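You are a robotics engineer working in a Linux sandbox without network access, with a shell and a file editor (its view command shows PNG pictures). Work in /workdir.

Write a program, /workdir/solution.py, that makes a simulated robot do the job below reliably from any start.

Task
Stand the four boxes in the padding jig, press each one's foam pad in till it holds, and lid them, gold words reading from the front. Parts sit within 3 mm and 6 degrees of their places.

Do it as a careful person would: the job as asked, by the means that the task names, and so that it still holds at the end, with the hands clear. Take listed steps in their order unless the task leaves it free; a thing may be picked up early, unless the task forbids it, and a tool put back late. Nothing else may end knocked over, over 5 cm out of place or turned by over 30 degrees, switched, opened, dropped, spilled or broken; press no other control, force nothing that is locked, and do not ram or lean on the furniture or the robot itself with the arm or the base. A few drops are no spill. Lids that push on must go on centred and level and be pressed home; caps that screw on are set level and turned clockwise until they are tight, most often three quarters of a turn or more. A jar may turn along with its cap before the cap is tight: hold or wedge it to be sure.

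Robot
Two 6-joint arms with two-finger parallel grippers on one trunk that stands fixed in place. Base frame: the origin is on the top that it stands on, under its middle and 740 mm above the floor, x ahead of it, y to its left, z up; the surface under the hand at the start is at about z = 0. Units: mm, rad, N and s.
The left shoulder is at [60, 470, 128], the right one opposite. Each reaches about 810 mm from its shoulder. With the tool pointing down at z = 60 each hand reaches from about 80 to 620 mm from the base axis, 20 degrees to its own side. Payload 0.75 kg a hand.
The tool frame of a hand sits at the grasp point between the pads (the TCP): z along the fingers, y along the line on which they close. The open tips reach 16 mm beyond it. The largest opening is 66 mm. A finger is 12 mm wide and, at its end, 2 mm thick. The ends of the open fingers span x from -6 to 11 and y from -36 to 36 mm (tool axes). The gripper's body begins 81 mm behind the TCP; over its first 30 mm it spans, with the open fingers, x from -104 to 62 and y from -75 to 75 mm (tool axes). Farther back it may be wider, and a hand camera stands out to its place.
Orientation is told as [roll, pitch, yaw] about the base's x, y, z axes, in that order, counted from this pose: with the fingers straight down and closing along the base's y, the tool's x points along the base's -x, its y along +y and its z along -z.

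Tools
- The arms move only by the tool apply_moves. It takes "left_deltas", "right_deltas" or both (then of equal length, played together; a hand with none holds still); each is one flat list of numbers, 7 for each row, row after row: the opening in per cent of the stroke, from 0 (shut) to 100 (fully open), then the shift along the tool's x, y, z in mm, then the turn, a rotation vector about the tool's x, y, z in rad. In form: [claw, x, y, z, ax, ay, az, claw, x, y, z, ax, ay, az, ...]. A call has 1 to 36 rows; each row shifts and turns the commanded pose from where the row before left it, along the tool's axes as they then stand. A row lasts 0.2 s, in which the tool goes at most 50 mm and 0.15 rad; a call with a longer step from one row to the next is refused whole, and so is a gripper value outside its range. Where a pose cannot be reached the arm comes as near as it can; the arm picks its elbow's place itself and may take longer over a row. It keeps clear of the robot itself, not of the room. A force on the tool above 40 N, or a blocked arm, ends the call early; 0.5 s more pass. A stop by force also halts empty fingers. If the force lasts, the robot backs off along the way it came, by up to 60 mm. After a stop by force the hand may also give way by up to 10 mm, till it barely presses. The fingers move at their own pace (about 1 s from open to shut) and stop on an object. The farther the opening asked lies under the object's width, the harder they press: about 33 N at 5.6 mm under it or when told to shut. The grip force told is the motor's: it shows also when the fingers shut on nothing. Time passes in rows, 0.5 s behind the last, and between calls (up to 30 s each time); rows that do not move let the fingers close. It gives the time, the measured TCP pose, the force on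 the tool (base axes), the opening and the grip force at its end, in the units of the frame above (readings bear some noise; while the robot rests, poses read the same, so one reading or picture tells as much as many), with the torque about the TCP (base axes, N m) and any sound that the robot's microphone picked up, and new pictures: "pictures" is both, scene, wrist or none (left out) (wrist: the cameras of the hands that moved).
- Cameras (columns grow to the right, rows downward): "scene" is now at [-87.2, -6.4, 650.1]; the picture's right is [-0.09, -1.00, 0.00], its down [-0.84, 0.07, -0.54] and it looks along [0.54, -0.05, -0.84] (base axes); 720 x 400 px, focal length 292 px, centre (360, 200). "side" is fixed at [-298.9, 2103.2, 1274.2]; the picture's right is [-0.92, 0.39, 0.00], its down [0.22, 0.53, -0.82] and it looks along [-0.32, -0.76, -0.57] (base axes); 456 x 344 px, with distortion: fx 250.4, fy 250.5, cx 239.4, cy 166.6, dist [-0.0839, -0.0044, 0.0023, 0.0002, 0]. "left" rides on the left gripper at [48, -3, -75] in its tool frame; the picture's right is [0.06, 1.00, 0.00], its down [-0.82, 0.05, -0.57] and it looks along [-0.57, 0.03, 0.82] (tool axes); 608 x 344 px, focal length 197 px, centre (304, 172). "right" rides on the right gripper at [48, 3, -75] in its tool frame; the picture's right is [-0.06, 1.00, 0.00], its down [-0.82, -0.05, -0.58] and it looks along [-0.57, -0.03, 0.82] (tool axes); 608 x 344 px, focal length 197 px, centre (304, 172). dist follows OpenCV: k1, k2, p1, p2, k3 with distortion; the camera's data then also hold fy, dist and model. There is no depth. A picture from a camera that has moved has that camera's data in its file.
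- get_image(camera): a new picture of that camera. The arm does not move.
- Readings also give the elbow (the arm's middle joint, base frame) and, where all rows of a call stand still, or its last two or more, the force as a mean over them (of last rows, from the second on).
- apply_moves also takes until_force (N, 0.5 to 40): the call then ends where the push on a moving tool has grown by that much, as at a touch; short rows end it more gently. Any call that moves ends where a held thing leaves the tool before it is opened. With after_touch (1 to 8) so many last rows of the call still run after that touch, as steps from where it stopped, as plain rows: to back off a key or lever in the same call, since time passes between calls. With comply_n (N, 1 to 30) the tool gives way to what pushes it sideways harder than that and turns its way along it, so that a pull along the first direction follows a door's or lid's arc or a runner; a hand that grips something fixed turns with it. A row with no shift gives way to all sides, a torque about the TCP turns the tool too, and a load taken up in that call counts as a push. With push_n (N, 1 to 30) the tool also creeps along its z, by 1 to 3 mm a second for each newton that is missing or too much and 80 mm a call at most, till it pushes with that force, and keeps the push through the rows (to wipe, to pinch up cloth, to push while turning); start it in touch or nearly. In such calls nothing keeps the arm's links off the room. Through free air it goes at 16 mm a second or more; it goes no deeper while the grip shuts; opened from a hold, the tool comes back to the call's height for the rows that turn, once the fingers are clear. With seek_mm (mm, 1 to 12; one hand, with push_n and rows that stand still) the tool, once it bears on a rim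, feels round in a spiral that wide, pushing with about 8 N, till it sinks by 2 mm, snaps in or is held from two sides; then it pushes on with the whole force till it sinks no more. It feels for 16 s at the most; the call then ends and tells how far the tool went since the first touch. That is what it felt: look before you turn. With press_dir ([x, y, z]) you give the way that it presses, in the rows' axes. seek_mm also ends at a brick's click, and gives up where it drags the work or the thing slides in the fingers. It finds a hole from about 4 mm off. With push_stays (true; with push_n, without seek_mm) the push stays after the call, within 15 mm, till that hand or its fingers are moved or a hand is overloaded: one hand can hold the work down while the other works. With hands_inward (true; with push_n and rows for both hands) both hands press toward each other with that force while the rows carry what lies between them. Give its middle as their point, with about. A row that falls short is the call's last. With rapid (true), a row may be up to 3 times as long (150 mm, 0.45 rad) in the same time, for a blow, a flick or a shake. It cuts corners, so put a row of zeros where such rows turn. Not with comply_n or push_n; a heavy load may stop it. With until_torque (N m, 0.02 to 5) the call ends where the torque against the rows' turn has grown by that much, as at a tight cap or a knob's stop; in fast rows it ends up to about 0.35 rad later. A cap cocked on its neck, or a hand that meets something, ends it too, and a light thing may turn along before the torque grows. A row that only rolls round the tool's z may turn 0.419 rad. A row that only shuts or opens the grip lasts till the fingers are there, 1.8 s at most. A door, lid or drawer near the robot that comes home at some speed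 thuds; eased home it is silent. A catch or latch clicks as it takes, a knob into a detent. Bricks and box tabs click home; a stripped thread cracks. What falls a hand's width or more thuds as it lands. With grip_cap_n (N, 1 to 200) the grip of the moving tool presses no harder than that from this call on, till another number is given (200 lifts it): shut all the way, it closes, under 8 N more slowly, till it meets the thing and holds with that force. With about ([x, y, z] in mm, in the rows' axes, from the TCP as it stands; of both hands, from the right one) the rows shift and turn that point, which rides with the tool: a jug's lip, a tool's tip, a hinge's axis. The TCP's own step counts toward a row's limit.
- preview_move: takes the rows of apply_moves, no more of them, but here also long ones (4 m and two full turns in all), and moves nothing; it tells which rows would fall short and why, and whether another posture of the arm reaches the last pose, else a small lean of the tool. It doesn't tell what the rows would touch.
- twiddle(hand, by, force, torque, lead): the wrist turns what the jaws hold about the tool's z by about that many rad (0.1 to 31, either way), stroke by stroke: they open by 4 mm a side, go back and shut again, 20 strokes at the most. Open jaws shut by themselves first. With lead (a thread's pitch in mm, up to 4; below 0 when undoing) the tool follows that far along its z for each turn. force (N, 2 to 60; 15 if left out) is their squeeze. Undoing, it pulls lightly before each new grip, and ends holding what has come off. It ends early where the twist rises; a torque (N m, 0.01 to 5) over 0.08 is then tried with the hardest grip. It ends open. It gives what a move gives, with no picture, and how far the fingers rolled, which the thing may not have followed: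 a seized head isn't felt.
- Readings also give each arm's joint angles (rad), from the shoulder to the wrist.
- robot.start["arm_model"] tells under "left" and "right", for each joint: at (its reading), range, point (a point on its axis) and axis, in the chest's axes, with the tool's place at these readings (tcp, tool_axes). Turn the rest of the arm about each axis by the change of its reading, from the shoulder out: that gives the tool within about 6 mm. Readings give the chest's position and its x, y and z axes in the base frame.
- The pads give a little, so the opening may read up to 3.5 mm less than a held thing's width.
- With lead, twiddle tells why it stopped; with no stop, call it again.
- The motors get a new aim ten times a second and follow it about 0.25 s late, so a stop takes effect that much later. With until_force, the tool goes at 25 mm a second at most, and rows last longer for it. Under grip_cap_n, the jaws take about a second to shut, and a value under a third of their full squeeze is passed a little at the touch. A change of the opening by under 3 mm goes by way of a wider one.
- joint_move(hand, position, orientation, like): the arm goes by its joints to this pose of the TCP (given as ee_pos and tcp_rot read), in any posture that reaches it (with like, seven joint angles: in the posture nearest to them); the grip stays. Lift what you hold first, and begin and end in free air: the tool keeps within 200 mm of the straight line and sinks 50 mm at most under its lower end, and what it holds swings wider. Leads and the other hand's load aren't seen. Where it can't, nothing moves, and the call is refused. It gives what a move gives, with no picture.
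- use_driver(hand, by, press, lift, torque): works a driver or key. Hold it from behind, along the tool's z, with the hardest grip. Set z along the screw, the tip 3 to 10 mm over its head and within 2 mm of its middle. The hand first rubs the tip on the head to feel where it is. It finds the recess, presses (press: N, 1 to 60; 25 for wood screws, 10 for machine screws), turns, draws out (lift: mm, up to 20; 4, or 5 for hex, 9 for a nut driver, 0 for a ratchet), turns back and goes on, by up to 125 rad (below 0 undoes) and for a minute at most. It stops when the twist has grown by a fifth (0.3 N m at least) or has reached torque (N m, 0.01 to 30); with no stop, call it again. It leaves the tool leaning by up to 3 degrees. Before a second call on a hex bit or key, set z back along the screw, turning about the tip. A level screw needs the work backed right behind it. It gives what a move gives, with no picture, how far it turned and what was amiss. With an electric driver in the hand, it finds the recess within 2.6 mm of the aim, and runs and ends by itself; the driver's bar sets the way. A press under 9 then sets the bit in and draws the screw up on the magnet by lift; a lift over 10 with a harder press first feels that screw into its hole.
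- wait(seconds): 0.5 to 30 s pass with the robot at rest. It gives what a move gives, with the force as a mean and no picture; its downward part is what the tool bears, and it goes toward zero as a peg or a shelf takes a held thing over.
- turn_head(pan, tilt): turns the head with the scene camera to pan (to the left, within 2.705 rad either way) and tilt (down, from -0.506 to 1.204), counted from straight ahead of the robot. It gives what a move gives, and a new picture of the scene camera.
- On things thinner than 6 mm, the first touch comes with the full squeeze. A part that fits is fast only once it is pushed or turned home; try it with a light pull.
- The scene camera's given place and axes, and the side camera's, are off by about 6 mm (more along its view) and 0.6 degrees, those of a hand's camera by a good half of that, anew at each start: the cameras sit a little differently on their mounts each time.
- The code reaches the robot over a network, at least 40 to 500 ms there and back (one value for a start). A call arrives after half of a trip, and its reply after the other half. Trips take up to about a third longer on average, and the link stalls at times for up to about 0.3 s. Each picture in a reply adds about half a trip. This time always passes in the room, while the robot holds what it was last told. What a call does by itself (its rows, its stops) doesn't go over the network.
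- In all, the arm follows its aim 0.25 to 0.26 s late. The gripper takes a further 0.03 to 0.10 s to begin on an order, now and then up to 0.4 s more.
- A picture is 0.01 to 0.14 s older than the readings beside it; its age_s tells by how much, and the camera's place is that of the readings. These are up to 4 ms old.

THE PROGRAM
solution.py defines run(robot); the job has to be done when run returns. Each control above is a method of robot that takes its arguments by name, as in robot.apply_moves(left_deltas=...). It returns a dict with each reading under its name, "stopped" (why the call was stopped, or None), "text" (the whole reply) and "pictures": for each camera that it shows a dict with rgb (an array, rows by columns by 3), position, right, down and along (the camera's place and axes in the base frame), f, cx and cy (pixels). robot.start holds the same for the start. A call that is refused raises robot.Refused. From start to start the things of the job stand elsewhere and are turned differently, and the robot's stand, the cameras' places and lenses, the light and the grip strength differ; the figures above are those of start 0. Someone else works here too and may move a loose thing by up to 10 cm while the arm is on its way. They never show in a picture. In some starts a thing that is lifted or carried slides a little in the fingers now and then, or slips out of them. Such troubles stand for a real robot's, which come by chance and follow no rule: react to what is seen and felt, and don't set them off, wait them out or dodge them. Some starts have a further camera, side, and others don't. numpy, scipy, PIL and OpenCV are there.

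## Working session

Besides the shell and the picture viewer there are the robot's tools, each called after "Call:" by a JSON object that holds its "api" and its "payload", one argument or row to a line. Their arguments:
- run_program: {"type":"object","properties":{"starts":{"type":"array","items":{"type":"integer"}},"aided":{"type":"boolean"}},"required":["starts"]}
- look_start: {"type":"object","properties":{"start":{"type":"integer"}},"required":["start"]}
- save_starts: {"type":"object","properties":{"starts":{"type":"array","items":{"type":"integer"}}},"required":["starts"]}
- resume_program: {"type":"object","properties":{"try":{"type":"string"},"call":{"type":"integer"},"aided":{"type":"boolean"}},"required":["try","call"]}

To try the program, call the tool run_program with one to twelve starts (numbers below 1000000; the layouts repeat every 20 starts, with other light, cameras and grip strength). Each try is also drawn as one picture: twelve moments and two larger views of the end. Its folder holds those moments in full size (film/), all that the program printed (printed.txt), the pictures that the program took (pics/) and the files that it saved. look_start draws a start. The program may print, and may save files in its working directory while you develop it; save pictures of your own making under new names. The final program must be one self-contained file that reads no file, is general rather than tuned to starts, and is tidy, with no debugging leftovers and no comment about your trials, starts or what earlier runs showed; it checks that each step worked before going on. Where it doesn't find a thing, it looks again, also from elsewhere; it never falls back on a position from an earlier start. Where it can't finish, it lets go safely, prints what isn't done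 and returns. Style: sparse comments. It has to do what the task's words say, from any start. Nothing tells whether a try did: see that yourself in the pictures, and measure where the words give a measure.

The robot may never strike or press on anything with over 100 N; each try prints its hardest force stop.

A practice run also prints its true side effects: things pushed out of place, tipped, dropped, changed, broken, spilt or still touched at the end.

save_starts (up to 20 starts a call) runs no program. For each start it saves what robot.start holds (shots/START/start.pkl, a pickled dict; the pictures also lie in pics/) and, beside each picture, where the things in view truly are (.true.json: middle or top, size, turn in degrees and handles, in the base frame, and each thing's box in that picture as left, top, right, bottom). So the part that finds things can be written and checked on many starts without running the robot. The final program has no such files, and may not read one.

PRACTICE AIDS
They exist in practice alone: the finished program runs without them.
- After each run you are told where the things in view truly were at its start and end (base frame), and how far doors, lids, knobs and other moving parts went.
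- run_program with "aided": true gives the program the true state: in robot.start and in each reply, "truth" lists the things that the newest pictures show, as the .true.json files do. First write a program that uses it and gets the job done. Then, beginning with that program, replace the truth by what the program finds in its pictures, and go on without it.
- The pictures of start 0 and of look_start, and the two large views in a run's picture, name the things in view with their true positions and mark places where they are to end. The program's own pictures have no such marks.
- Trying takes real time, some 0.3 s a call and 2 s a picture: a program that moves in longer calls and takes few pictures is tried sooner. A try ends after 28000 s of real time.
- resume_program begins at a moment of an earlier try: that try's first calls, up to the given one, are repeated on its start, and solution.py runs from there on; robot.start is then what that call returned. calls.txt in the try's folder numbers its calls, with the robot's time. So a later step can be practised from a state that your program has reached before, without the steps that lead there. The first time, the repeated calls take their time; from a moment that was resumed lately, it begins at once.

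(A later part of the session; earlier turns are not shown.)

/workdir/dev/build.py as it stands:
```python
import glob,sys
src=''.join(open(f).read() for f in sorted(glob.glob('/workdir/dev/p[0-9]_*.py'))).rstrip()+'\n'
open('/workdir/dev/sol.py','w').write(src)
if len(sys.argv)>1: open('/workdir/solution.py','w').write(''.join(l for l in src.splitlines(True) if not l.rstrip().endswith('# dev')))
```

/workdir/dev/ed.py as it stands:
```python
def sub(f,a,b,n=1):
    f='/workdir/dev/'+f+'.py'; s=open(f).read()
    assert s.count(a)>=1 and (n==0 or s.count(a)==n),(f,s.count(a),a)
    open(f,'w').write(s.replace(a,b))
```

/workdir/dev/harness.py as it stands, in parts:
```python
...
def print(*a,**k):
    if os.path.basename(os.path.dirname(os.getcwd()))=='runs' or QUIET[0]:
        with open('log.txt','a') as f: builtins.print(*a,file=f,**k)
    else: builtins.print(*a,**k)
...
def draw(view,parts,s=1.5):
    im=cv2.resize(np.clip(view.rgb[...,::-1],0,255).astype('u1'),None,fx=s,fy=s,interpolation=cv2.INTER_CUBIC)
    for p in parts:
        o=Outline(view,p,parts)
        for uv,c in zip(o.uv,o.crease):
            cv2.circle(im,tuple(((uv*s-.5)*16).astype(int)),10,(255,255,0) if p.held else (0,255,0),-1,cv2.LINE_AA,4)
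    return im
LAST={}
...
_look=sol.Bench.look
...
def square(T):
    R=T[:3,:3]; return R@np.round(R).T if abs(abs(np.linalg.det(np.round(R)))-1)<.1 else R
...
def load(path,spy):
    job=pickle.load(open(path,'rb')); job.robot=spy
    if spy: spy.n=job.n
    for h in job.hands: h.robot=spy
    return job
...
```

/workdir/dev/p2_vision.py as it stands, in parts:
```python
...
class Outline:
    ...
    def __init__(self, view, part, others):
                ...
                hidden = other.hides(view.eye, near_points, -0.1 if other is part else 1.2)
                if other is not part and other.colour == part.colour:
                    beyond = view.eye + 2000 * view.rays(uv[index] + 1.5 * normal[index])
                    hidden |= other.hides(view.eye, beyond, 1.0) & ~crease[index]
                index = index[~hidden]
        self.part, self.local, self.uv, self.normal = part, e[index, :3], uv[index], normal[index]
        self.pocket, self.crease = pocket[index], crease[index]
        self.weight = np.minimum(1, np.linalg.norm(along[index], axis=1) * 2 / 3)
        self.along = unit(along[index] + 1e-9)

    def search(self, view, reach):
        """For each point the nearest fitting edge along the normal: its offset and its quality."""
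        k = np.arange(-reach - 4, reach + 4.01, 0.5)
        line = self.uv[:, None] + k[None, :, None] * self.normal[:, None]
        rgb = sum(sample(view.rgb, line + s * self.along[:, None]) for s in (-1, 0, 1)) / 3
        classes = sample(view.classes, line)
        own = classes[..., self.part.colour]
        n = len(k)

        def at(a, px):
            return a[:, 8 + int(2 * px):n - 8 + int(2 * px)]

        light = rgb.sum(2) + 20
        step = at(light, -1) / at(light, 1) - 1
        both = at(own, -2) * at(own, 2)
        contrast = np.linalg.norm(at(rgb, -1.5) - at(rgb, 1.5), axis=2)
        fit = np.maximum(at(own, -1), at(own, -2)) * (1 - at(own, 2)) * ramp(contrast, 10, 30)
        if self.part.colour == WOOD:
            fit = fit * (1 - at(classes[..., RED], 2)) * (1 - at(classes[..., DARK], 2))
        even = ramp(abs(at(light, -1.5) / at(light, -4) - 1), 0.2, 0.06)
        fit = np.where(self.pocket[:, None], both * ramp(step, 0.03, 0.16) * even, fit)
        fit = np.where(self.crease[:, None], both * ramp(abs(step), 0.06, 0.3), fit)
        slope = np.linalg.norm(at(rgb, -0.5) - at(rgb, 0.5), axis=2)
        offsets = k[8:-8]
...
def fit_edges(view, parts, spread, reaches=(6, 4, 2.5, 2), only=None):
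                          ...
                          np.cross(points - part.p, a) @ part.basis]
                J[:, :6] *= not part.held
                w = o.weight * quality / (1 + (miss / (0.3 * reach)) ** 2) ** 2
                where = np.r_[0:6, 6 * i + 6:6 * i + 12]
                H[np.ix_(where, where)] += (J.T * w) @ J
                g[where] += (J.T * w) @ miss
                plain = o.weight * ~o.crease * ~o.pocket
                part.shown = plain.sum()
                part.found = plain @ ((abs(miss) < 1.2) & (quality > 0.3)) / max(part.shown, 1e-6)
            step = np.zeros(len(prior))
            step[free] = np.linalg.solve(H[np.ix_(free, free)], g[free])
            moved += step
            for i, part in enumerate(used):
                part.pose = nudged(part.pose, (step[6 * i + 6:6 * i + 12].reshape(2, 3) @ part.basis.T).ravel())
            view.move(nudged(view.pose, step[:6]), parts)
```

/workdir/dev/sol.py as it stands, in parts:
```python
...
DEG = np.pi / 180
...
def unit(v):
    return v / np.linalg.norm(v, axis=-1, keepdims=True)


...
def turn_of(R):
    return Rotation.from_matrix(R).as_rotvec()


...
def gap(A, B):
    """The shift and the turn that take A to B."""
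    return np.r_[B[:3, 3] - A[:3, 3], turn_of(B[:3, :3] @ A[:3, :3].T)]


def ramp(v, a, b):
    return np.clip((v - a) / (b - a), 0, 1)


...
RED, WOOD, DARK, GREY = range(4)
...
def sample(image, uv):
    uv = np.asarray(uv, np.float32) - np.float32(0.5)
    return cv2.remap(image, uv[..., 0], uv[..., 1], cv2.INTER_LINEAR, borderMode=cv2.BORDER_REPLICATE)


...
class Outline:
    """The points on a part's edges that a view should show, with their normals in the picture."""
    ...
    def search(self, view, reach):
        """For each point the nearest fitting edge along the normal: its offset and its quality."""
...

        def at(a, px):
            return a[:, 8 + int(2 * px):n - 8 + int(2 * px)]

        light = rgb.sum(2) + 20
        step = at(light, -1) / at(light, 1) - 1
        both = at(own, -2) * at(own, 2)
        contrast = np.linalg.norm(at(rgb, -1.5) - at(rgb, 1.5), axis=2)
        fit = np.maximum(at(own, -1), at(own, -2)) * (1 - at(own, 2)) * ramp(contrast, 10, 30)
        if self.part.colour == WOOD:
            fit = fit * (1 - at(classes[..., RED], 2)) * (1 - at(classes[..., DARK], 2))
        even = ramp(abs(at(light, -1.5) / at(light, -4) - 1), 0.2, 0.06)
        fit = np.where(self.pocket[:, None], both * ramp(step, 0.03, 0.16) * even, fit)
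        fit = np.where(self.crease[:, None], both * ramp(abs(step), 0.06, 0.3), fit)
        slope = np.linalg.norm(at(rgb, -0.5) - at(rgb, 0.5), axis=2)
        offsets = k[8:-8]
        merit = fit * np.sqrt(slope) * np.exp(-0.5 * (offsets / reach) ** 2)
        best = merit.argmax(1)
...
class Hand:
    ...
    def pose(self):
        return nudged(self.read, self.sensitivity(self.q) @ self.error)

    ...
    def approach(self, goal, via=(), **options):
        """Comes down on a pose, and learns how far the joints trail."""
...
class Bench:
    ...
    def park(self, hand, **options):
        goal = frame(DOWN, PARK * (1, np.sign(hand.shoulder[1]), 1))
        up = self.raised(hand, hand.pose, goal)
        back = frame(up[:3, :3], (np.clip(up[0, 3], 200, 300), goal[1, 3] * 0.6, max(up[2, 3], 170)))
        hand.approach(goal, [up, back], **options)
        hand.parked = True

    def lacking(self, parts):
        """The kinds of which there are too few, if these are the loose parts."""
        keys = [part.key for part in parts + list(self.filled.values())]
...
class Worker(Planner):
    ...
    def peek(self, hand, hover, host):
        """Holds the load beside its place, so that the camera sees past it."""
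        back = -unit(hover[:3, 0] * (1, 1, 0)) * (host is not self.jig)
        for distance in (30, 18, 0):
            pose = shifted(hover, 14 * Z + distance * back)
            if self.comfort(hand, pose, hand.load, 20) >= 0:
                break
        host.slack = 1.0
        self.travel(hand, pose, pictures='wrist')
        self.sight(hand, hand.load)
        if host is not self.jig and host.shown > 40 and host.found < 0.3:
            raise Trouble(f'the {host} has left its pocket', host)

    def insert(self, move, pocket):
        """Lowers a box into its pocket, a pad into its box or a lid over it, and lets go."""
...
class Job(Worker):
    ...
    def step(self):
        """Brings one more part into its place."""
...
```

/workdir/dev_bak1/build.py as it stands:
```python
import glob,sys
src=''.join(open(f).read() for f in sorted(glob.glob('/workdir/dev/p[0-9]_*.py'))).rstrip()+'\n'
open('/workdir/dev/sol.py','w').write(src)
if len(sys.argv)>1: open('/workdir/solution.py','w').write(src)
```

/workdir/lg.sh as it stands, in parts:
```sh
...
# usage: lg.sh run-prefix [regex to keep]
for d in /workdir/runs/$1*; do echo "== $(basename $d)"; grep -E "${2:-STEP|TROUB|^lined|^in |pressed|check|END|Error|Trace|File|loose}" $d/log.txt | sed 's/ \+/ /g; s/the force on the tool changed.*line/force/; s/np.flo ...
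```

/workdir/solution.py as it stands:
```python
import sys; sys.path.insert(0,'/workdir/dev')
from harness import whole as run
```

```bash
cd /workdir; cat > dev/t20.py <<'E'
import sys; sys.path.insert(0,'/workdir/dev')
from harness import *
import harness
job=load(sys.argv[1],None)
hand=[h for h in job.hands if h.picture is not None and not h.parked][0]
v=harness._look(job,hand)
view,parts=LAST['view'],LAST['parts']
p=min([q for q in parts if q.kind==sys.argv[2]],key=lambda q:np.linalg.norm(q.p-hand.pose[:3,3]))
print(p,p.found,p.shown)
o=Outline(view,p,parts); off,q=o.search(view,2)
for i in range(0,len(o.uv),4):
    line=o.uv[i]+np.arange(-4,6)[:,None]*o.normal[i]
    print(o.uv[i].round(),'C' if o.crease[i] else ' ',sample(view.rgb,line[None])[0].max(1).round().astype(int),round(off[i],1),round(q[i],2))
E
python3 dev/t20.py runs/029_start30/look108.pkl pad
```

```text
ring pad 0.527256744942152 85.54557964623231
[341.  78.]   [ 33  34  31  29 115 111 113 112 113 117] -0.5 1.0
[329.  78.]   [32 32 31 29 85 87 87 92 94 95] -0.5 1.0
[318.  79.]   [34 34 31 37 90 92 92 90 93 94] -0.5 1.0
[306.  80.]   [31 31 30 37 74 91 87 91 93 95] -0.5 1.0
[295.  81.]   [32 31 31 36 67 91 86 86 90 93] -0.2 1.0
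[283.  82.]   [33 32 31 37 72 97 93 95 95 98] 0.0 1.0
[339.  83.] C [37 38 36 28 19 34 32 32 30 39] 0.4 0.3
[326.  84.] C [35 33 31 27 21 34 31 32 30 37] 0.4 0.26
[313.  85.] C [29 29 28 24 19 35 32 33 31 36] 0.4 0.3
[300.  86.] C [32 32 31 26 17 35 32 32 29 35] 0.4 0.3
[287.  87.] C [27 28 28 24 19 34 31 31 29 37] 0.4 0.3
[342. 147.]   [ 38  37  36  39  43  46  41 163 198 195] 2.5 1.0
[332. 148.]   [ 35  34  38  39  41  42  39  37 115 177] 1.7 0.58
[321. 149.]   [28 28 26 27 32 42 40 38 36 77] 0.1 0.12
[310. 150.]   [23 22 22 23 22 30 36 29 29 27] 1.0 0.05
[300. 150.]   [22 22 24 26 21 21 25 29 23 21] -0.1 0.0
[289. 151.]   [26 28 29 30 31 32 33 34 36 35] -0.3 0.0
[347.  92.]   [ 35  35  36  28  57 125 140 134 136 138] 0.5 1.0
[347. 105.]   [ 35  33  34  30  38 166 152 148 147 148] 0.5 1.0
[346. 117.]   [ 30  31  29  28  76 147 148 146 144 143] 0.0 1.0
[345. 128.]   [ 28  28  28  23  78 142 141 140 139 138] 0.1 1.0
[345. 138.]   [ 34  33  32  29  51 102  91  94 104 115] 0.1 1.0
[276.  91.]   [25 25 22 30 61 64 64 67 71 77] -0.5 0.32
[278. 104.]   [31 33 30 25 54 54 53 54 57 60] -0.4 0.02
[279. 116.]   [30 30 28 19 46 46 46 48 52 58] -0.5 0.0
[281. 127.]   [27 27 26 30 45 53 52 53 56 60] -0.5 0.0
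[283. 137.]   [25 24 23 15 59 61 63 64 67 69] -0.4 0.26
[284. 147.]   [24 27 29 26 34 43 41 44 47 50] -1.1 0.0
[344.  79.]   [ 33  33  30  28 104 134 131 131 134 138] -0.3 1.0
[346.  81.]   [ 18  26  34  33 108 139 135 137 137 138] -0.3 1.0
[278.  83.]   [ 32  32  26  62  98  96  98 100 101 104] -0.9 1.0
[277.  86.]   [ 27  30  32  59  91  88  90  95  99 102] -1.0 1.0
```

```bash
cd /workdir/dev; cp sol.py sol_old.py; cat > e1.py <<'E'
from ed import sub
sub('p2_vision.py',"""        fit = np.maximum(at(own, -1), at(own, -2)) * (1 - at(own, 2)) * ramp(contrast, 10, 30)
""","""        outside = 1 - at(own, 2)
        if self.part.colour == DARK:
            outside = np.maximum(outside, ramp(at(light, 2) / at(light, -2), 1.25, 1.5) * ramp(at(light, 2), 130, 155))
        fit = np.maximum(at(own, -1), at(own, -2)) * outside * ramp(contrast, 10, 30)
""")
sub('p6_bench.py',"""        hand.approach(goal, [up, back], **options)
        hand.parked = True
""","""        hand.approach(goal, [up, back], **options)
        hand.parked = True
        if hand.seen_from is not None:
            hand.seen_from = hand.pose
""")
sub('p8_job.py',"host.found < 0.3:","host.found < 0.45:")
E
cat ed.py; python3 e1.py; python3 build.py; cd ..; cat > dev/t21.py <<'E'
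import sys,glob; sys.path.insert(0,'/workdir/dev')
from harness import *
import harness
out={}
for f in sorted(sum([glob.glob(a) for a in sys.argv[2:]],[])):
    job=load(f,None)
    hs=[h for h in job.hands if h.picture is not None and not h.parked]
    if not hs: continue
    hand=hs[0]
    v=harness._look(job,hand)
    out[f]=(hand.pose,[(str(p),p.held,p.found,p.shown,p.pose) for p in job.things])
pickle.dump(out,open(sys.argv[1],'wb'))
E
python3 dev/t21.py /tmp/new.pkl 'runs/029*/look[12]*.pkl'; cp dev/sol.py /tmp/sol_new.py; cp dev/sol_old.py dev/sol.py;  python3 dev/t21.py /tmp/old.pkl 'runs/029*/look[12]*.pkl'; cp /tmp/sol_new.py dev/sol.py
cat > dev/t22.py <<'E'
import sys,pickle; sys.path.insert(0,'/workdir/dev')
from sol import *
np.set_printoptions(precision=2,suppress=True)
a,b=[pickle.load(open(f,'rb')) for f in sys.argv[1:3]]
n=0
for f in a:
    d=gap(a[f][0],b[f][0])
    ch=[f'{p[0]}{"*"*p[1]} {p[2]:.2f}->{q[2]:.2f}/{q[3]:.0f} d{np.linalg.norm(gap(p[4],q[4])[:3]):.1f}' for p,q in zip(a[f][1],b[f][1]) if q[3]>40 and (abs(p[2]-q[2])>0.08 or np.linalg.norm(gap(p[4],q[4])[:3])>0.5)]
    if ch or np.linalg.norm(d[:3])>0.4: print(f[-22:-4],round(np.linalg.norm(d[:3]),2),ch)
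print(len(a))
E
python3 dev/t22.py /tmp/old.pkl /tmp/new.pkl
```

```text
def sub(f,a,b,n=1):
    f='/workdir/dev/'+f+'.py'; s=open(f).read()
    assert s.count(a)>=1 and (n==0 or s.count(a)==n),(f,s.count(a),a)
    open(f,'w').write(s.replace(a,b))
154Traceback (most recent call last):
  File "/workdir/dev/e1.py", line 2, in <module>
    sub('p2_vision.py',"""        fit = np.maximum(at(own, -1), at(own, -2)) * (1 - at(own, 2)) * ramp(contrast, 10, 30)
    ~~~^^^^^^^^^^^^^^^^^^^^^^^^^^^^^^^^^^^^^^^^^^^^^^^^^^^^^^^^^^^^^^^^^^^^^^^^^^^^^^^^^^^^^^^^^^^^^^^^^^^^^^^^^^^^^^^^^
    ""","""        outside = 1 - at(own, 2)
    ^^^^^^^^^^^^^^^^^^^^^^^^^^^^^^^^^^^^^^^
    ...<2 lines>...
            fit = np.maximum(at(own, -1), at(own, -2)) * outside * ramp(contrast, 10, 30)
            ^^^^^^^^^^^^^^^^^^^^^^^^^^^^^^^^^^^^^^^^^^^^^^^^^^^^^^^^^^^^^^^^^^^^^^^^^^^^^
    """)
    ^^^^
  File "/workdir/dev/ed.py", line 2, in sub
    f='/workdir/dev/'+f+'.py'; s=open(f).read()
                                 ~~~~^^^
FileNotFoundError: [Errno 2] No such file or directory: '/workdir/dev/p2_vision.py.py'
```

```bash
cd /workdir/dev; sed -i "s#f='/workdir/dev/'+f+'.py'#f='/workdir/dev/'+f.replace('.py','')+'.py'#" ed.py; python3 e1.py; python3 build.py; cd ..; python3 dev/t21.py /tmp/new.pkl 'runs/029*/look[12]*.pkl'; python3 dev/t22.py /tmp/old.pkl /tmp/new.pkl | cut -c1-150
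```

```text
29_start30/look105 0.04 ['earring pad 0.63->1.00/79 d0.3']
29_start30/look108 0.12 ['ring pad 0.53->0.77/86 d0.2']
29_start30/look113 0.02 ['ring pad 0.29->0.38/85 d0.0']
29_start30/look125 0.33 ['ring pad 0.57->0.77/85 d0.4', 'ring box 0.63->0.73/69 d0.0']
29_start30/look134 0.05 ['earring pad 0.87->1.00/57 d0.1', 'ring pad 0.80->0.97/44 d3.6']
29_start30/look139 0.02 ['earring pad 0.65->1.00/48 d0.0']
29_start30/look142 0.02 ['earring pad 0.65->0.94/48 d0.0', 'ring pad* 0.90->1.00/70 d0.0']
29_start30/look144 0.01 ['ring pad 0.77->0.88/49 d0.0']
29_start30/look157 0.02 ['earring pad 0.90->1.00/123 d0.0', 'ring pad 0.63->0.81/76 d0.0']
29_start30/look161 0.01 ['earring pad 0.82->1.00/95 d0.0', 'ring pad 0.72->0.88/73 d0.0']
29_start30/look164 0.04 ['earring pad 0.76->1.00/95 d0.0', 'ring pad* 0.59->0.77/75 d0.1']
29_start30/look186 0.07 ['earring pad 0.88->1.00/93 d0.1']
29_start30/look188 0.15 ['earring pad 0.68->1.00/92 d0.2']
29_start30/look191 0.16 ['earring pad 0.67->1.00/90 d0.2']
29_start30/look197 0.11 ['earring pad 0.78->1.00/80 d0.0', 'ring pad 0.79->0.98/87 d0.0']
29_start30/look198 0.02 ['earring pad 0.90->1.00/73 d0.0', 'ring pad 0.87->1.00/86 d0.0']
29_start30/look201 0.02 ['ring pad 0.92->1.00/95 d0.0']
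29_start30/look214 0.31 ['earring pad 0.72->1.00/85 d0.0', 'ring pad* 0.69->0.80/73 d0.4']
29_start30/look229 0.09 ['earring pad 0.90->1.00/60 d0.4']
29_start30/look262 0.13 ['ring pad 0.84->1.00/85 d0.0']
29_start30/look284 0.34 ['earring pad 0.83->0.94/111 d0.6']
29_start30/look295 0.0 ['earring pad* 0.72->0.89/79 d1.5']
29_start32/look103 0.34 ['ring box 0.95->0.87/69 d0.0', 'earring box 0.76->0.62/80 d0.2']
29_start32/look105 0.63 ['earring box* 0.96->0.96/116 d0.6', 'earring box 0.91->0.77/77 d0.1']
29_start32/look109 0.53 ['earring pad 0.87->1.00/53 d0.2']
29_start32/look112 0.05 ['ring pad 0.91->1.00/89 d0.0']
29_start32/look118 0.0 ['ring pad* 0.81->0.89/72 d0.0']
29_start32/look119 0.02 ['earring pad 0.90->1.00/48 d0.0']
29_start32/look156 0.03 ['earring pad 0.83->0.96/114 d0.0']
29_start32/look158 0.04 ['earring pad 0.80->0.98/122 d0.0']
29_start32/look162 0.21 ['earring pad 0.89->1.00/52 d0.0']
29_start32/look171 0.0 ['earring pad* 0.94->0.99/84 d0.6']
29_start32/look191 0.0 ['earring pad* 0.77->0.93/83 d1.0']
29_start32/look193 0.0 ['earring pad* 0.92->0.90/81 d1.4']
29_start32/look195 0.0 ['earring pad* 0.72->0.92/81 d0.9']
29_start32/look196 0.0 ['earring pad* 0.95->0.93/80 d1.3']
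154
```

```bash
cd /workdir; cat > dev/t23.py <<'E'
import sys; sys.path.insert(0,'/workdir/dev')
from harness import *
import harness
ims=[]
for f in sys.argv[1:]:
    job=load(f,None)
    hand=[h for h in job.hands if h.picture is not None and not h.parked][0]
    g0=hand.grip
    v=harness._look(job,hand)
    print(f[-20:],g0[:3,3],hand.grip[:3,3],turn_of(square(g0))/DEG,turn_of(square(hand.grip))/DEG,hand.load and hand.load.found)
    view=LAST['view']; view.rgb=255*(view.rgb.clip(0,255)/255)**.6
    ims.append(draw(view,LAST['parts'],3)[150:750,550:1250])
cv2.imwrite('/workdir/view/a.png',np.hstack(ims))
E
python3 dev/t23.py runs/029_start30/look295.pkl runs/029_start32/look193.pkl
```

```text
_start30/look295.pkl [ 0.77 -0.06 17.68] [-0.84 -0.05 17.76] [ 0.   -0.11 -0.12] [-0.   -0.14 -0.11] 0.8861512268100289
_start32/look193.pkl [ 1.11  0.03 17.3 ] [ 0.16  0.02 17.35] [-0.   -0.06  0.  ] [-0.    0.04  0.01] 0.9049409420400293
```

View /workdir/view/a.png

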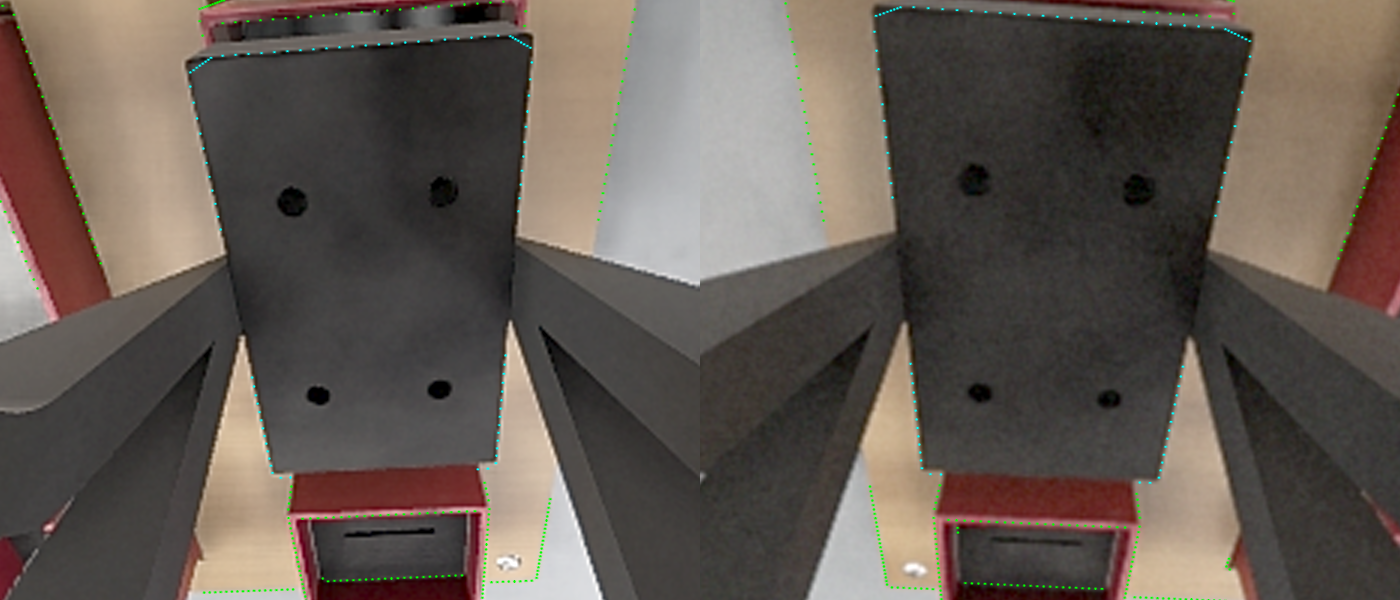

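```bash
cd /workdir/dev; cat > e1.py <<'E'
from ed import sub
sub('p2_vision.py',"""        outside = 1 - at(own, 2)
        if self.part.colour == DARK:
            outside = np.maximum(outside, ramp(at(light, 2) / at(light, -2), 1.25, 1.5) * ramp(at(light, 2), 130, 155))
        fit = np.maximum(at(own, -1), at(own, -2)) * outside * ramp(contrast, 10, 30)
""","""        fit = np.maximum(at(own, -1), at(own, -2)) * (1 - at(own, 2)) * ramp(contrast, 10, 30)
""")
sub('p2_vision.py',"""        step = at(light, -1) / at(light, 1) - 1
""","""        step = at(light, -1) / at(light, 1) - 1
        self.faint = (self.part.colour == DARK) & (own[:, n // 2 - 3] > 0.7) & (step[:, n // 2 - 8] < -0.24)
""")
sub('p2_vision.py',"""        self.along = unit(along[index] + 1e-9)
""","""        self.along = unit(along[index] + 1e-9)
        self.faint = None
""")
sub('p2_vision.py',"""        \"\"\"For each point the nearest fitting edge along the normal: its offset and its quality.\"\"\"
""","""        \"\"\"For each point the nearest fitting edge along the normal: its offset and its quality.

        Also notes where a dark part borders on shadow: such an edge confirms a pose but is too faint to guide it.
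        \"\"\"
""")
sub('p2_vision.py',"plain @ ((abs(miss) < 1.2) & (quality > 0.3)) / max","plain @ ((abs(miss) < 1.2) & (quality > 0.3) | o.faint) / max")
E
python3 e1.py; python3 build.py; cd ..; python3 dev/t21.py /tmp/new.pkl 'runs/029*/look[12]*.pkl'; python3 dev/t22.py /tmp/old.pkl /tmp/new.pkl | cut -c1-150
```

```text
29_start30/look105 0.0 ['earring pad 0.63->1.00/80 d0.0']
29_start30/look108 0.0 ['ring pad 0.53->0.78/86 d0.2']
29_start30/look125 0.0 ['ring pad 0.57->0.77/85 d0.4']
29_start30/look134 0.0 ['earring pad 0.87->1.00/57 d0.0']
29_start30/look139 0.0 ['earring pad 0.65->1.00/48 d0.0', 'ring pad 0.77->0.91/95 d0.0']
29_start30/look142 0.0 ['earring pad 0.65->1.00/48 d0.0', 'ring pad* 0.90->1.00/70 d0.0']
29_start30/look144 0.0 ['ring pad 0.77->1.00/49 d0.0']
29_start30/look146 0.0 ['ring pad 0.87->0.99/81 d0.0']
29_start30/look147 0.0 ['ring pad 0.90->0.99/79 d0.0']
29_start30/look155 0.0 ['ring pad 0.88->0.98/81 d0.0']
29_start30/look157 0.0 ['earring pad 0.90->1.00/123 d0.0', 'ring pad 0.63->0.92/76 d0.0']
29_start30/look161 0.0 ['earring pad 0.82->1.00/95 d0.0', 'ring pad 0.72->0.99/73 d0.0']
29_start30/look164 0.0 ['earring pad 0.76->1.00/95 d0.0', 'ring pad* 0.59->1.00/73 d0.0']
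29_start30/look169 0.0 ['ring pad* 0.64->0.79/58 d0.0']
29_start30/look172 0.0 ['ring pad* 0.58->0.73/58 d0.0']
29_start30/look186 0.0 ['earring pad 0.88->1.00/93 d0.0']
29_start30/look188 0.0 ['earring pad 0.68->1.00/92 d0.0']
29_start30/look191 0.0 ['earring pad 0.67->1.00/90 d0.0']
29_start30/look197 0.0 ['earring pad 0.78->1.00/80 d0.0', 'ring pad 0.79->0.94/87 d0.0']
29_start30/look198 0.0 ['earring pad 0.90->1.00/73 d0.0', 'ring pad 0.87->1.00/86 d0.0']
29_start30/look201 0.0 ['ring pad 0.92->1.00/95 d0.0']
29_start30/look214 0.0 ['earring pad 0.72->1.00/85 d0.0', 'ring pad* 0.69->0.85/73 d0.0']
29_start30/look229 0.0 ['earring pad 0.90->1.00/60 d0.0']
29_start30/look262 0.0 ['ring pad 0.84->1.00/85 d0.0']
29_start30/look295 0.0 ['earring pad* 0.72->0.88/80 d1.4']
29_start32/look109 0.0 ['earring pad 0.87->1.00/52 d0.0']
29_start32/look112 0.0 ['ring pad 0.91->1.00/89 d0.0']
29_start32/look115 0.0 ['ring pad 0.77->0.87/95 d0.0']
29_start32/look118 0.0 ['ring pad* 0.81->0.92/72 d0.0']
29_start32/look119 0.0 ['earring pad 0.90->1.00/48 d0.0']
29_start32/look156 0.0 ['earring pad 0.83->1.00/114 d0.0']
29_start32/look158 0.0 ['earring pad 0.80->1.00/122 d0.0']
29_start32/look162 0.0 ['earring pad 0.89->1.00/52 d0.0']
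29_start32/look191 0.0 ['earring pad* 0.77->0.95/83 d1.0']
29_start32/look195 0.0 ['earring pad* 0.72->0.95/81 d0.9']
154
```

```bash
cd /workdir/dev; cat > e1.py <<'E'
from ed import sub
sub('p2_vision.py',"""        self.faint = (self.part.colour == DARK) & (own[:, n // 2 - 3] > 0.7) & (step[:, n // 2 - 8] < -0.24)
""","""        if self.part.colour == DARK and not self.part.held:
            self.faint = (own[:, n // 2 - 3] > 0.7) & (step[:, n // 2 - 8] < -0.24)
""")
sub('p2_vision.py',"self.faint = None","self.faint = False")
E
python3 e1.py; python3 build.py; cd ..; python3 dev/t21.py /tmp/new.pkl 'runs/029*/look[12]*.pkl'; python3 dev/t22.py /tmp/old.pkl /tmp/new.pkl | cut -c1-150 | grep -c '\*'; df -h /workdir | tail -1; du -sh runs
```

```text
0
/dev/vda        252G  4.7G   77G   6% /
3.2G	runs
```

Call:
{"api": "run_program", "payload": {
  "starts": [31,33,34,35,36,48],
  "aided": true
}}

```text
start 31: the program ran to its end; ended at 1082 s after 359 calls; force stops 0; side effects: none; picture: runs/030_start31/film.png
truly, at the start (base frame, mm): 
truly, at the end (base frame, mm): ring box middle [218.0, 86.0, 26.0], turned -90.0 degrees; ring box lid middle [218.0, 86.0, 35.0], turned -90.0 degrees; ring box middle [219.0, -4.0, 26.0], turned -180.0 degrees; ring box lid middle [219.0, -4.0, 35.0], turned -90.0 degrees; earring box middle [311.0, -5.0, 23.0], turned -90.0 degrees; earring box lid middle [310.0, 86.0, 31.0], turned -90.0 degrees; earring box middle [310.0, 85.0, 23.0], turned -90.0 degrees; earring box lid middle [310.0, -5.0, 31.0], turned -90.0 degrees; clamp frame middle [284.0, 538.0, 16.0], turned 0.0 degrees; frame rest middle [284.0, 538.0, 6.0], turned -90.0 degrees; long divider middle [199.0, -633.0, 19.0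], turned 0.0 degrees; thumb nut middle [269.0, 625.0, 7.0], turned 90.0 degrees; spacer middle [199.0, 630.0, 11.0], turned -86.0 degrees; short divider middle [199.0, -665.0, 19.0], turned 0.0 degrees; thumb nut middle [339.0, 625.0, 7.0], turned 90.0 degrees; divider holder middle [199.0, -665.0, 8.0], turned -90.0 degrees

start 33: the program ran to its end; ended at 1049 s after 401 calls; force stops 0; side effects: none; picture: runs/030_start33/film.png
truly, at the start (base frame, mm): ring box middle [224.0, 203.0, 17.0], turned -120.0 degrees; ring box lid middle [230.0, -196.0, 10.0], turned -109.0 degrees; ring box middle [241.0, 397.0, 17.0], turned -76.0 degrees; ring box lid middle [155.0, -292.0, 10.0], turned 4.0 degrees; earring box middle [376.0, 198.0, 14.0], turned -141.0 degrees; earring box lid middle [452.0, -214.0, 8.0], turned -82.0 degrees; earring box middle [493.0, 348.0, 25.0], turned 107.0 degrees; earring box lid middle [408.0, -306.0, 8.0], turned -78.0 degrees; ring pad middle [140.0, 223.0, 9.0], turned -98.0 degrees; ring pad middle [191.0, -19.0, 9.0], turned -97.0 degrees; earring pad middle [363.0, 295.0, 8.0], turned -76.0 degrees; earring pad middle [383.0, -113.0, 8.0], turned -63.0 degrees; leaflet middle [552.0, 75.0, 133.0], turned -91.0 degrees; clamp frame middle [334.0, 538.0, 16.0], turned 0.0 degrees
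truly, at the end (base frame, mm): ring box middle [268.0, -6.0, 26.0], turned -90.0 degrees; ring box lid middle [269.0, 86.0, 35.0], turned -90.0 degrees; ring box lid middle [268.0, -6.0, 35.0], turned -90.0 degrees; earring box middle [361.0, -5.0, 23.0], turned 90.0 degrees; earring box lid middle [360.0, 85.0, 31.0], turned -90.0 degrees; earring box middle [360.0, 85.0, 23.0], turned 90.0 degrees; earring box lid middle [361.0, -5.0, 31.0], turned -90.0 degrees; earring pad middle [361.0, -5.0, 19.0], turned 90.0 degrees; clamp frame middle [334.0, 538.0, 16.0], turned 0.0 degrees; frame rest middle [334.0, 538.0, 6.0], turned -90.0 degrees; long divider middle [249.0, -633.0, 19.0], turned 0.0 degrees; spacer middle [249.0, 630.0, 11.0], turned -86.0 degrees; thumb nut middle [319.0, 625.0, 7.0], turned 90.0 degrees; short divider middle [249.0, -665.0, 19.0], turned 0.0 degrees; divider holder middle [249.0, -665.0, 8.0], turned -90.0 degrees; thumb nut middle [389.0, 625.0, 7.0], turned 90.0 degrees

start 34: the program ran to its end; ended at 882 s after 347 calls; force stops 0; side effects: none; picture: runs/030_start34/film.png
truly, at the start (base frame, mm): ring box middle [170.0, 21.0, 17.0], turned -28.0 degrees; ring box lid middle [158.0, -314.0, 10.0], turned -60.0 degrees; ring box middle [215.0, 294.0, 17.0], turned -110.0 degrees; ring box lid middle [298.0, -325.0, 10.0], turned -20.0 degrees; earring box middle [387.0, 115.0, 14.0], turned -79.0 degrees; earring box lid middle [449.0, -297.0, 8.0], turned -80.0 degrees; earring box middle [394.0, 322.0, 25.0], turned -96.0 degrees; earring box lid middle [390.0, -437.0, 8.0], turned 172.0 degrees; ring pad middle [272.0, 107.0, 9.0], turned -92.0 degrees; ring pad middle [178.0, -218.0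, 9.0], turned -61.0 degrees; earring pad middle [416.0, 226.0, 8.0], turned -98.0 degrees; earring pad middle [470.0, -202.0, 8.0], turned -88.0 degrees; leaflet middle [587.0, 67.0, 133.0], turned -92.0 degrees; clamp frame middle [334.0, 438.0, 16.0], turned 0.0 degrees; frame rest middle [334.0, 438.0, 6.0], turned -90.0 degrees
truly, at the end (base frame, mm): ring box middle [268.0, -105.0, 26.0], turned 0.0 degrees; ring box lid middle [268.0, -15.0, 35.0], turned -90.0 degrees; ring box middle [268.0, -16.0, 26.0], turned 90.0 degrees; ring box lid middle [268.0, -106.0, 35.0], turned -90.0 degrees; earring box middle [360.0, -105.0, 23.0], turned -90.0 degrees; earring box lid middle [361.0, -14.0, 31.0], turned -90.0 degrees; earring box middle [361.0, -14.0, 23.0], turned 90.0 degrees; earring box lid middle [360.0, -104.0, 31.0], turned -90.0 degrees; ring pad middle [268.0, -16.0, 20.0], turned -90.0 degrees; earring pad middle [361.0, -14.0, 19.0], turned -90.0 degrees; earring pad middle [360.0, -105.0, 19.0], turned -90.0 degrees; spacer middle [249.0, 530.0, 11.0], turned -86.0 degrees; clamp frame middle [334.0, 440.0, 16.0], turned -1.0 degrees; frame rest middle [334.0, 438.0, 6.0], turned -90.0 degrees; thumb nut middle [319.0, 525.0, 7.0], turned 90.0 degrees; thumb nut middle [389.0, 525.0, 7.0], turned 90.0 degrees

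start 35: the program ran to its end; ended at 866 s after 335 calls; force stops 0; side effects: none; picture: runs/030_start35/film.png
truly, at the start (base frame, mm): ring box middle [168.0, 97.0, 17.0], turned -49.0 degrees; ring box lid middle [184.0, -218.0, 10.0], turned -82.0 degrees; ring box middle [176.0, 295.0, 17.0], turned -86.0 degrees; ring box lid middle [222.0, -433.0, 10.0], turned 31.0 degrees; earring box middle [353.0, 99.0, 14.0], turned -156.0 degrees; earring box lid middle [387.0, -307.0, 8.0], turned -79.0 degrees; earring box middle [407.0, 305.0, 25.0], turned 79.0 degrees; earring box lid middle [360.0, -413.0, 8.0], turned 98.0 degrees; ring pad middle [230.0, 208.0, 9.0], turned 113.0 degrees; ring pad middle [336.0, -210.0, 9.0], turned -88.0 degrees; earring pad middle [337.0, 217.0, 8.0], turned -81.0 degrees; earring pad middle [416.0, -219.0, 8.0], turned -86.0 degrees; leaflet middle [612.0, -38.0, 133.0], turned -96.0 degrees; clamp frame middle [334.0, 438.0, 16.0], turned 0.0 degrees; frame rest middle [334.0, 438.0, 6.0], turned -90.0 degrees
truly, at the end (base frame, mm): ring box middle [268.0, -105.0, 26.0], turned -90.0 degrees; ring box lid middle [268.0, -15.0, 35.0], turned -90.0 degrees; ring box middle [269.0, -15.0, 26.0], turned 0.0 degrees; ring box lid middle [268.0, -106.0, 35.0], turned -90.0 degrees; earring box middle [361.0, -106.0, 23.0], turned 90.0 degrees; earring box lid middle [360.0, -14.0, 31.0], turned -90.0 degrees; earring box middle [361.0, -15.0, 23.0], turned 90.0 degrees; earring box lid middle [361.0, -106.0, 31.0], turned -90.0 degrees; ring pad middle [269.0, -15.0, 20.0], turned -90.0 degrees; ring pad middle [268.0, -105.0, 20.0], turned -90.0 degrees; earring pad middle [361.0,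 -15.0, 19.0], turned -90.0 degrees; earring pad middle [361.0, -106.0, 19.0], turned -90.0 degrees; spacer middle [249.0, 530.0, 11.0], turned -86.0 degrees; clamp frame middle [340.0, 452.0, 16.0], turned -4.0 degrees; frame rest middle [334.0, 438.0, 6.0], turned -90.0 degrees; thumb nut middle [319.0, 525.0, 7.0], turned 90.0 degrees

start 36: the program ran to its end; ended at 945 s after 335 calls; force stops 0; side effects: none; picture: runs/030_start36/film.png
truly, at the start (base frame, mm): 
truly, at the end (base frame, mm): ring box middle [268.0, -105.0, 26.0], turned 0.0 degrees; ring box lid middle [268.0, -14.0, 35.0], turned -90.0 degrees; ring box middle [268.0, -15.0, 26.0], turned -90.0 degrees; ring box lid middle [268.0, -105.0, 35.0], turned -90.0 degrees; earring box middle [360.0, -105.0, 23.0], turned -90.0 degrees; earring box lid middle [362.0, -14.0, 31.0], turned -90.0 degrees; earring box middle [362.0, -14.0, 23.0], turned 90.0 degrees; earring box lid middle [360.0, -105.0, 31.0], turned -90.0 degrees; ring pad middle [268.0, -15.0, 20.0], turned -90.0 degrees; ring pad middle [268.0, -105.0, 20.0], turned -90.0 degrees; earring pad middle [362.0, -14.0, 19.0], turned -90.0 degrees; earring pad middle [360.0, -105.0, 19.0], turned -90.0 degrees; clamp frame middle [334.0, 438.0, 16.0], turned 0.0 degrees; spacer middle [249.0, 530.0, 11.0], turned -86.0 degrees; frame rest middle [334.0, 438.0, 6.0], turned -90.0 degrees; thumb nut middle [319.0, 525.0, 7.0], turned 90.0 degrees

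start 48: the program ran to its end; ended at 889 s after 350 calls; force stops 0; side effects: none; picture: runs/030_start48/film.png
truly, at the start (base frame, mm): 
truly, at the end (base frame, mm): ring box middle [268.0, -5.0, 26.0], turned 90.0 degrees; ring box lid middle [269.0, 86.0, 35.0], turned -90.0 degrees; ring box lid middle [268.0, -5.0, 35.0], turned -90.0 degrees; earring box middle [361.0, -5.0, 23.0], turned -90.0 degrees; earring box lid middle [362.0, 85.0, 31.0], turned -90.0 degrees; earring box middle [361.0, 85.0, 23.0], turned 90.0 degrees; earring box lid middle [361.0, -4.0, 31.0], turned -90.0 degrees; ring pad middle [268.0, -5.0, 20.0], turned 90.0 degrees; earring pad middle [361.0, 85.0, 19.0], turned 90.0 degrees; clamp frame middle [334.0, 538.0, 16.0], turned 0.0 degrees; frame rest middle [334.0, 538.0, 6.0], turned -90.0 degrees; long divider middle [249.0, -633.0, 19.0], turned 0.0 degrees; spacer middle [249.0, 630.0, 11.0], turned -86.0 degrees; thumb nut middle [319.0, 625.0, 7.0], turned 90.0 degrees; short divider middle [249.0, -665.0, 19.0], turned 0.0 degrees; divider holder middle [249.0, -665.0, 8.0], turned -90.0 degrees
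```

```bash
cd /workdir; for d in runs/030*; do echo == $d; grep -B1 -E "^Troub" $d/log.txt | grep -v '^--' | sed 's/ \+/ /g' | cut -c1-200; done; sed -n '/saved s3/,/saved s4/p' runs/030_start35/log.txt | grep -v lift | sed 's/ \+/ /g; s/the force on the tool changed.*line/force/' | cut -c1-150 | head -24
```

```text
== runs/030_start31
 look#16 r at [84.03 63.02 88.31] d [ 0.31 -3.54 -1.24] [0.54 0.44 0.12] | jig:0.93/144 ebox:0.75/53 rlid:1.00/38 rbox:0.54/121 rbox:1.00/68
Trouble: the ring box is not where it was.
 look#21 l at [88.4 66.95 89.75] d [ 3.45 -0.6 -0.94] [0.11 0.29 0.13] | jig:0.94/127 ebox:0.80/66 rlid:1.00/35 rbox:1.00/86 rbox:0.56/121
Trouble: the ring box is not where it was.
STEP (('ring', -45, -52.3), 'box') call 69
Trouble: no ring box was found.
 look#140 r at [ 207.37 -104.57 76.4 ] d [ 0.29 -2.68 1.11] [ 0.26 0.16 -0.59] | jig:0.79/83 epad:1.00/71 rlid:0.99/53 rpad:0.00/84 rbox:0.58/60 rbox:0.67/55 ebox:0.60/20 ebox:0.90/53
Trouble: the ring pad is not where it was.
== runs/030_start33
 look#15 l at [222.24 205.27 92.64] d [-0.15 1.44 1.27] [-0.17 0.32 0.41] | jig:0.90/93 ebox:0.70/84 rbox:1.00/31 rbox:0.00/122 rpad:1.00/12
Trouble: the ring box is not where it was.
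 look#117 l at [236.06 240.24 87.45] d [2.91 0.14 1.34] [-0.41 -0.56 0.31] | jig:1.00/70 ebox:0.31/148 rpad:0.99/37 rpad:0.36/55 epad:1.00/75 rbox:0.79/46 rbox:0.56/42 ebox:0.63/46
Trouble: the earring box is not where it was.
== runs/030_start34
 look#254 r at [ 150.91 -313.43 45.66] d [-0.8 1.01 -0.12] [0.21 0.25 0.27] | jig:0.65/68 rlid:0.00/114 rlid:0.07/21
Trouble: the ring lid is not where it was.
== runs/030_start35
== runs/030_start36
 look#122 l at [277.8 318.54 88.86] d [-2.44 0.24 2.38] [-1.07 -0.16 -0.76] | ebox:0.01/140 epad:1.00/67 rpad:1.00/19
Trouble: the earring box is not where it was.
== runs/030_start48
 look#96 l at [237. 305.94 89.95] d [ 2.95 -0.31 3.47] [-1.1 -0.3 -0.25] | jig:1.00/46 rpad:0.16/69 epad:1.00/68 ebox:0.05/121 rbox:0.90/10
Trouble: the earring box is not where it was.
 look#145 l at [228.55 179.49 75.6 ] d [-0.3 1.48 0.58] [ 0.21 -0.21 0.4 ] | jig:0.84/94 rpad:0.45/86 epad:1.00/53 rbox:0.59/58 rbox:0.51/58 ebox:0.55/67 ebox:0.77/35
Trouble: the ring pad is not where it was.
 #157 left {} pos [240.9, 181.1, 94.4] F [0.7, -1.4, -0.4] w 28.3 0.0 STOP stopped in row 9 (left hand): the held thing left the tool; the commanded pose is now the measured one 
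Trouble: the ring pad slipped out of the fingers.
saved s3 at call 93
STEP (('earring', -45, 39.5), 'box') call 93
 look#96 l at [400.51 321.52 109.28] d [-3.74 6.68 3.61] [ 0.08 -0.42 0.27] | jig:1.00/17 ebox:0.96/101 epad:0.95/78
 look#99 l at [401.34 314.98 72.42] d [-0.23 0.19 -1.3 ] [0. 0.09 0.06] | ebox:0.92/114 epad:0.82/78
 #100 left {'until_force': 12} pos [411.3, 307.0, 48.3] F [0.9, 0.5, 0.7] w 42.0 0.0 
 #101 left {'grip_cap_n': 14} pos [410.9, 306.2, 47.4] F [-0.9, 0.5, 3.9] w 25.2 13.8 
 look#102 l at [401.49 313.87 71.82] d [0.12 0.1 0.42] [-0.01 -0.03 -0.01] | ebox*:0.87/83 epad:0.84/79 | grip [ 0.42 -0.57 26.39] [-0.08 -0.33 -0.08]
 look#103 l at [298.99 352.94 58.93] d [ 1.63 2.47 -0.09] [-0.27 -0.47 0.27] | jig:0.68/54 ebox*:0.85/82 epad:0.97/8 rpad:1.00/64 | grip [ 0.35 -0.51 
 #104 left {'until_force': 7} pos [303.6, 338.9, 40.8] F [1.0, 0.0, 2.7] w 24.8 12.7 
 #105 left {'grip_cap_n': 5} pos [303.2, 339.0, 40.0] F [0.2, 0.9, 1.0] w 65.6 0.1 
 look#108 l at [300.6 343.23 85.45] d [ 1.08 -2.56 -1.56] [-0.48 0.63 -0.43] | ebox:0.96/122 epad:1.00/16 rpad:1.00/97
 look#110 l at [295.88 350.91 52.78] d [-1.26 0.02 -0.23] [ 0.1 0.26 -0.25] | ebox:0.90/159 rpad:1.00/43
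 #111 left {'until_force': 12} pos [305.0, 343.9, 30.2] F [-0.2, -0.4, 0.9] w 65.6 0.1 
 #112 left {'grip_cap_n': 14} pos [304.0, 343.9, 29.4] F [-0.5, 0.6, 4.1] w 48.4 12.7 
 look#113 l at [295.52 349.56 54.76] d [-0.11 0.11 -0.11] [0.02 0.05 0.05] | ebox*:0.79/137 rpad:1.00/44 | grip [ 1.13 0.2 17.86] [ 0.03 -1.41 0.02]
 look#114 l at [357.77 -13.97 60.53] d [ 3.15 -4.72 -1.57] [ 0.14 -0.42 0.92] | jig:0.54/160 ebox*:0.87/116 rpad:0.92/48 epad:1.00/22 epad:1.00/16 rbo
 look#119 l at [355.44 -8.91 53.58] d [-0.24 -0.01 -0.54] [ 0.03 -0.05 0.03] | jig:0.55/133 ebox*:0.88/116 rpad:0.95/36 epad:1.00/10 rbox:1.00/11 rbox
lined earring box [ 0.17 0.34 -0.47 -0. -0.01 0. ]
 #120 left {'until_force': 7} pos [362.6, -11.3, 38.7] F [2.2, -1.0, 4.0] w 48.4 12.4 
 look#120 l at [355.55 -9.36 40.6 ] d [-0.03 0.09 0.1 ] [ 0.07 0.01 -0. ] | jig:0.54/106 ebox*:0.85/116 rbox:1.00/12 rbox:0.87/94 ebox:0.77/62 | grip 
in earring box [ 0.41 -0.08 -0.92 0. -0.01 0. ] depth 8.664187208622755
 #121 left {'grip_cap_n': 200} pos [362.6, -11.7, 38.0] F [2.1, -3.2, 0.4] w 61.4 0.1 
 #123 left {'grip_cap_n': 200} pos [362.1, -12.3, 85.1] F [0.4, 1.0, 0.2] w 66.0 0.1 
 look#123 l at [355.01 -10.27 87.07] d [ 0.06 -0.13 0.06] [-0.05 0.02 -0.01] | jig:0.64/212 rpad:0.77/68 epad:1.00/49 epad:1.00/33 rbox:0.66/29 rbox:0
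```

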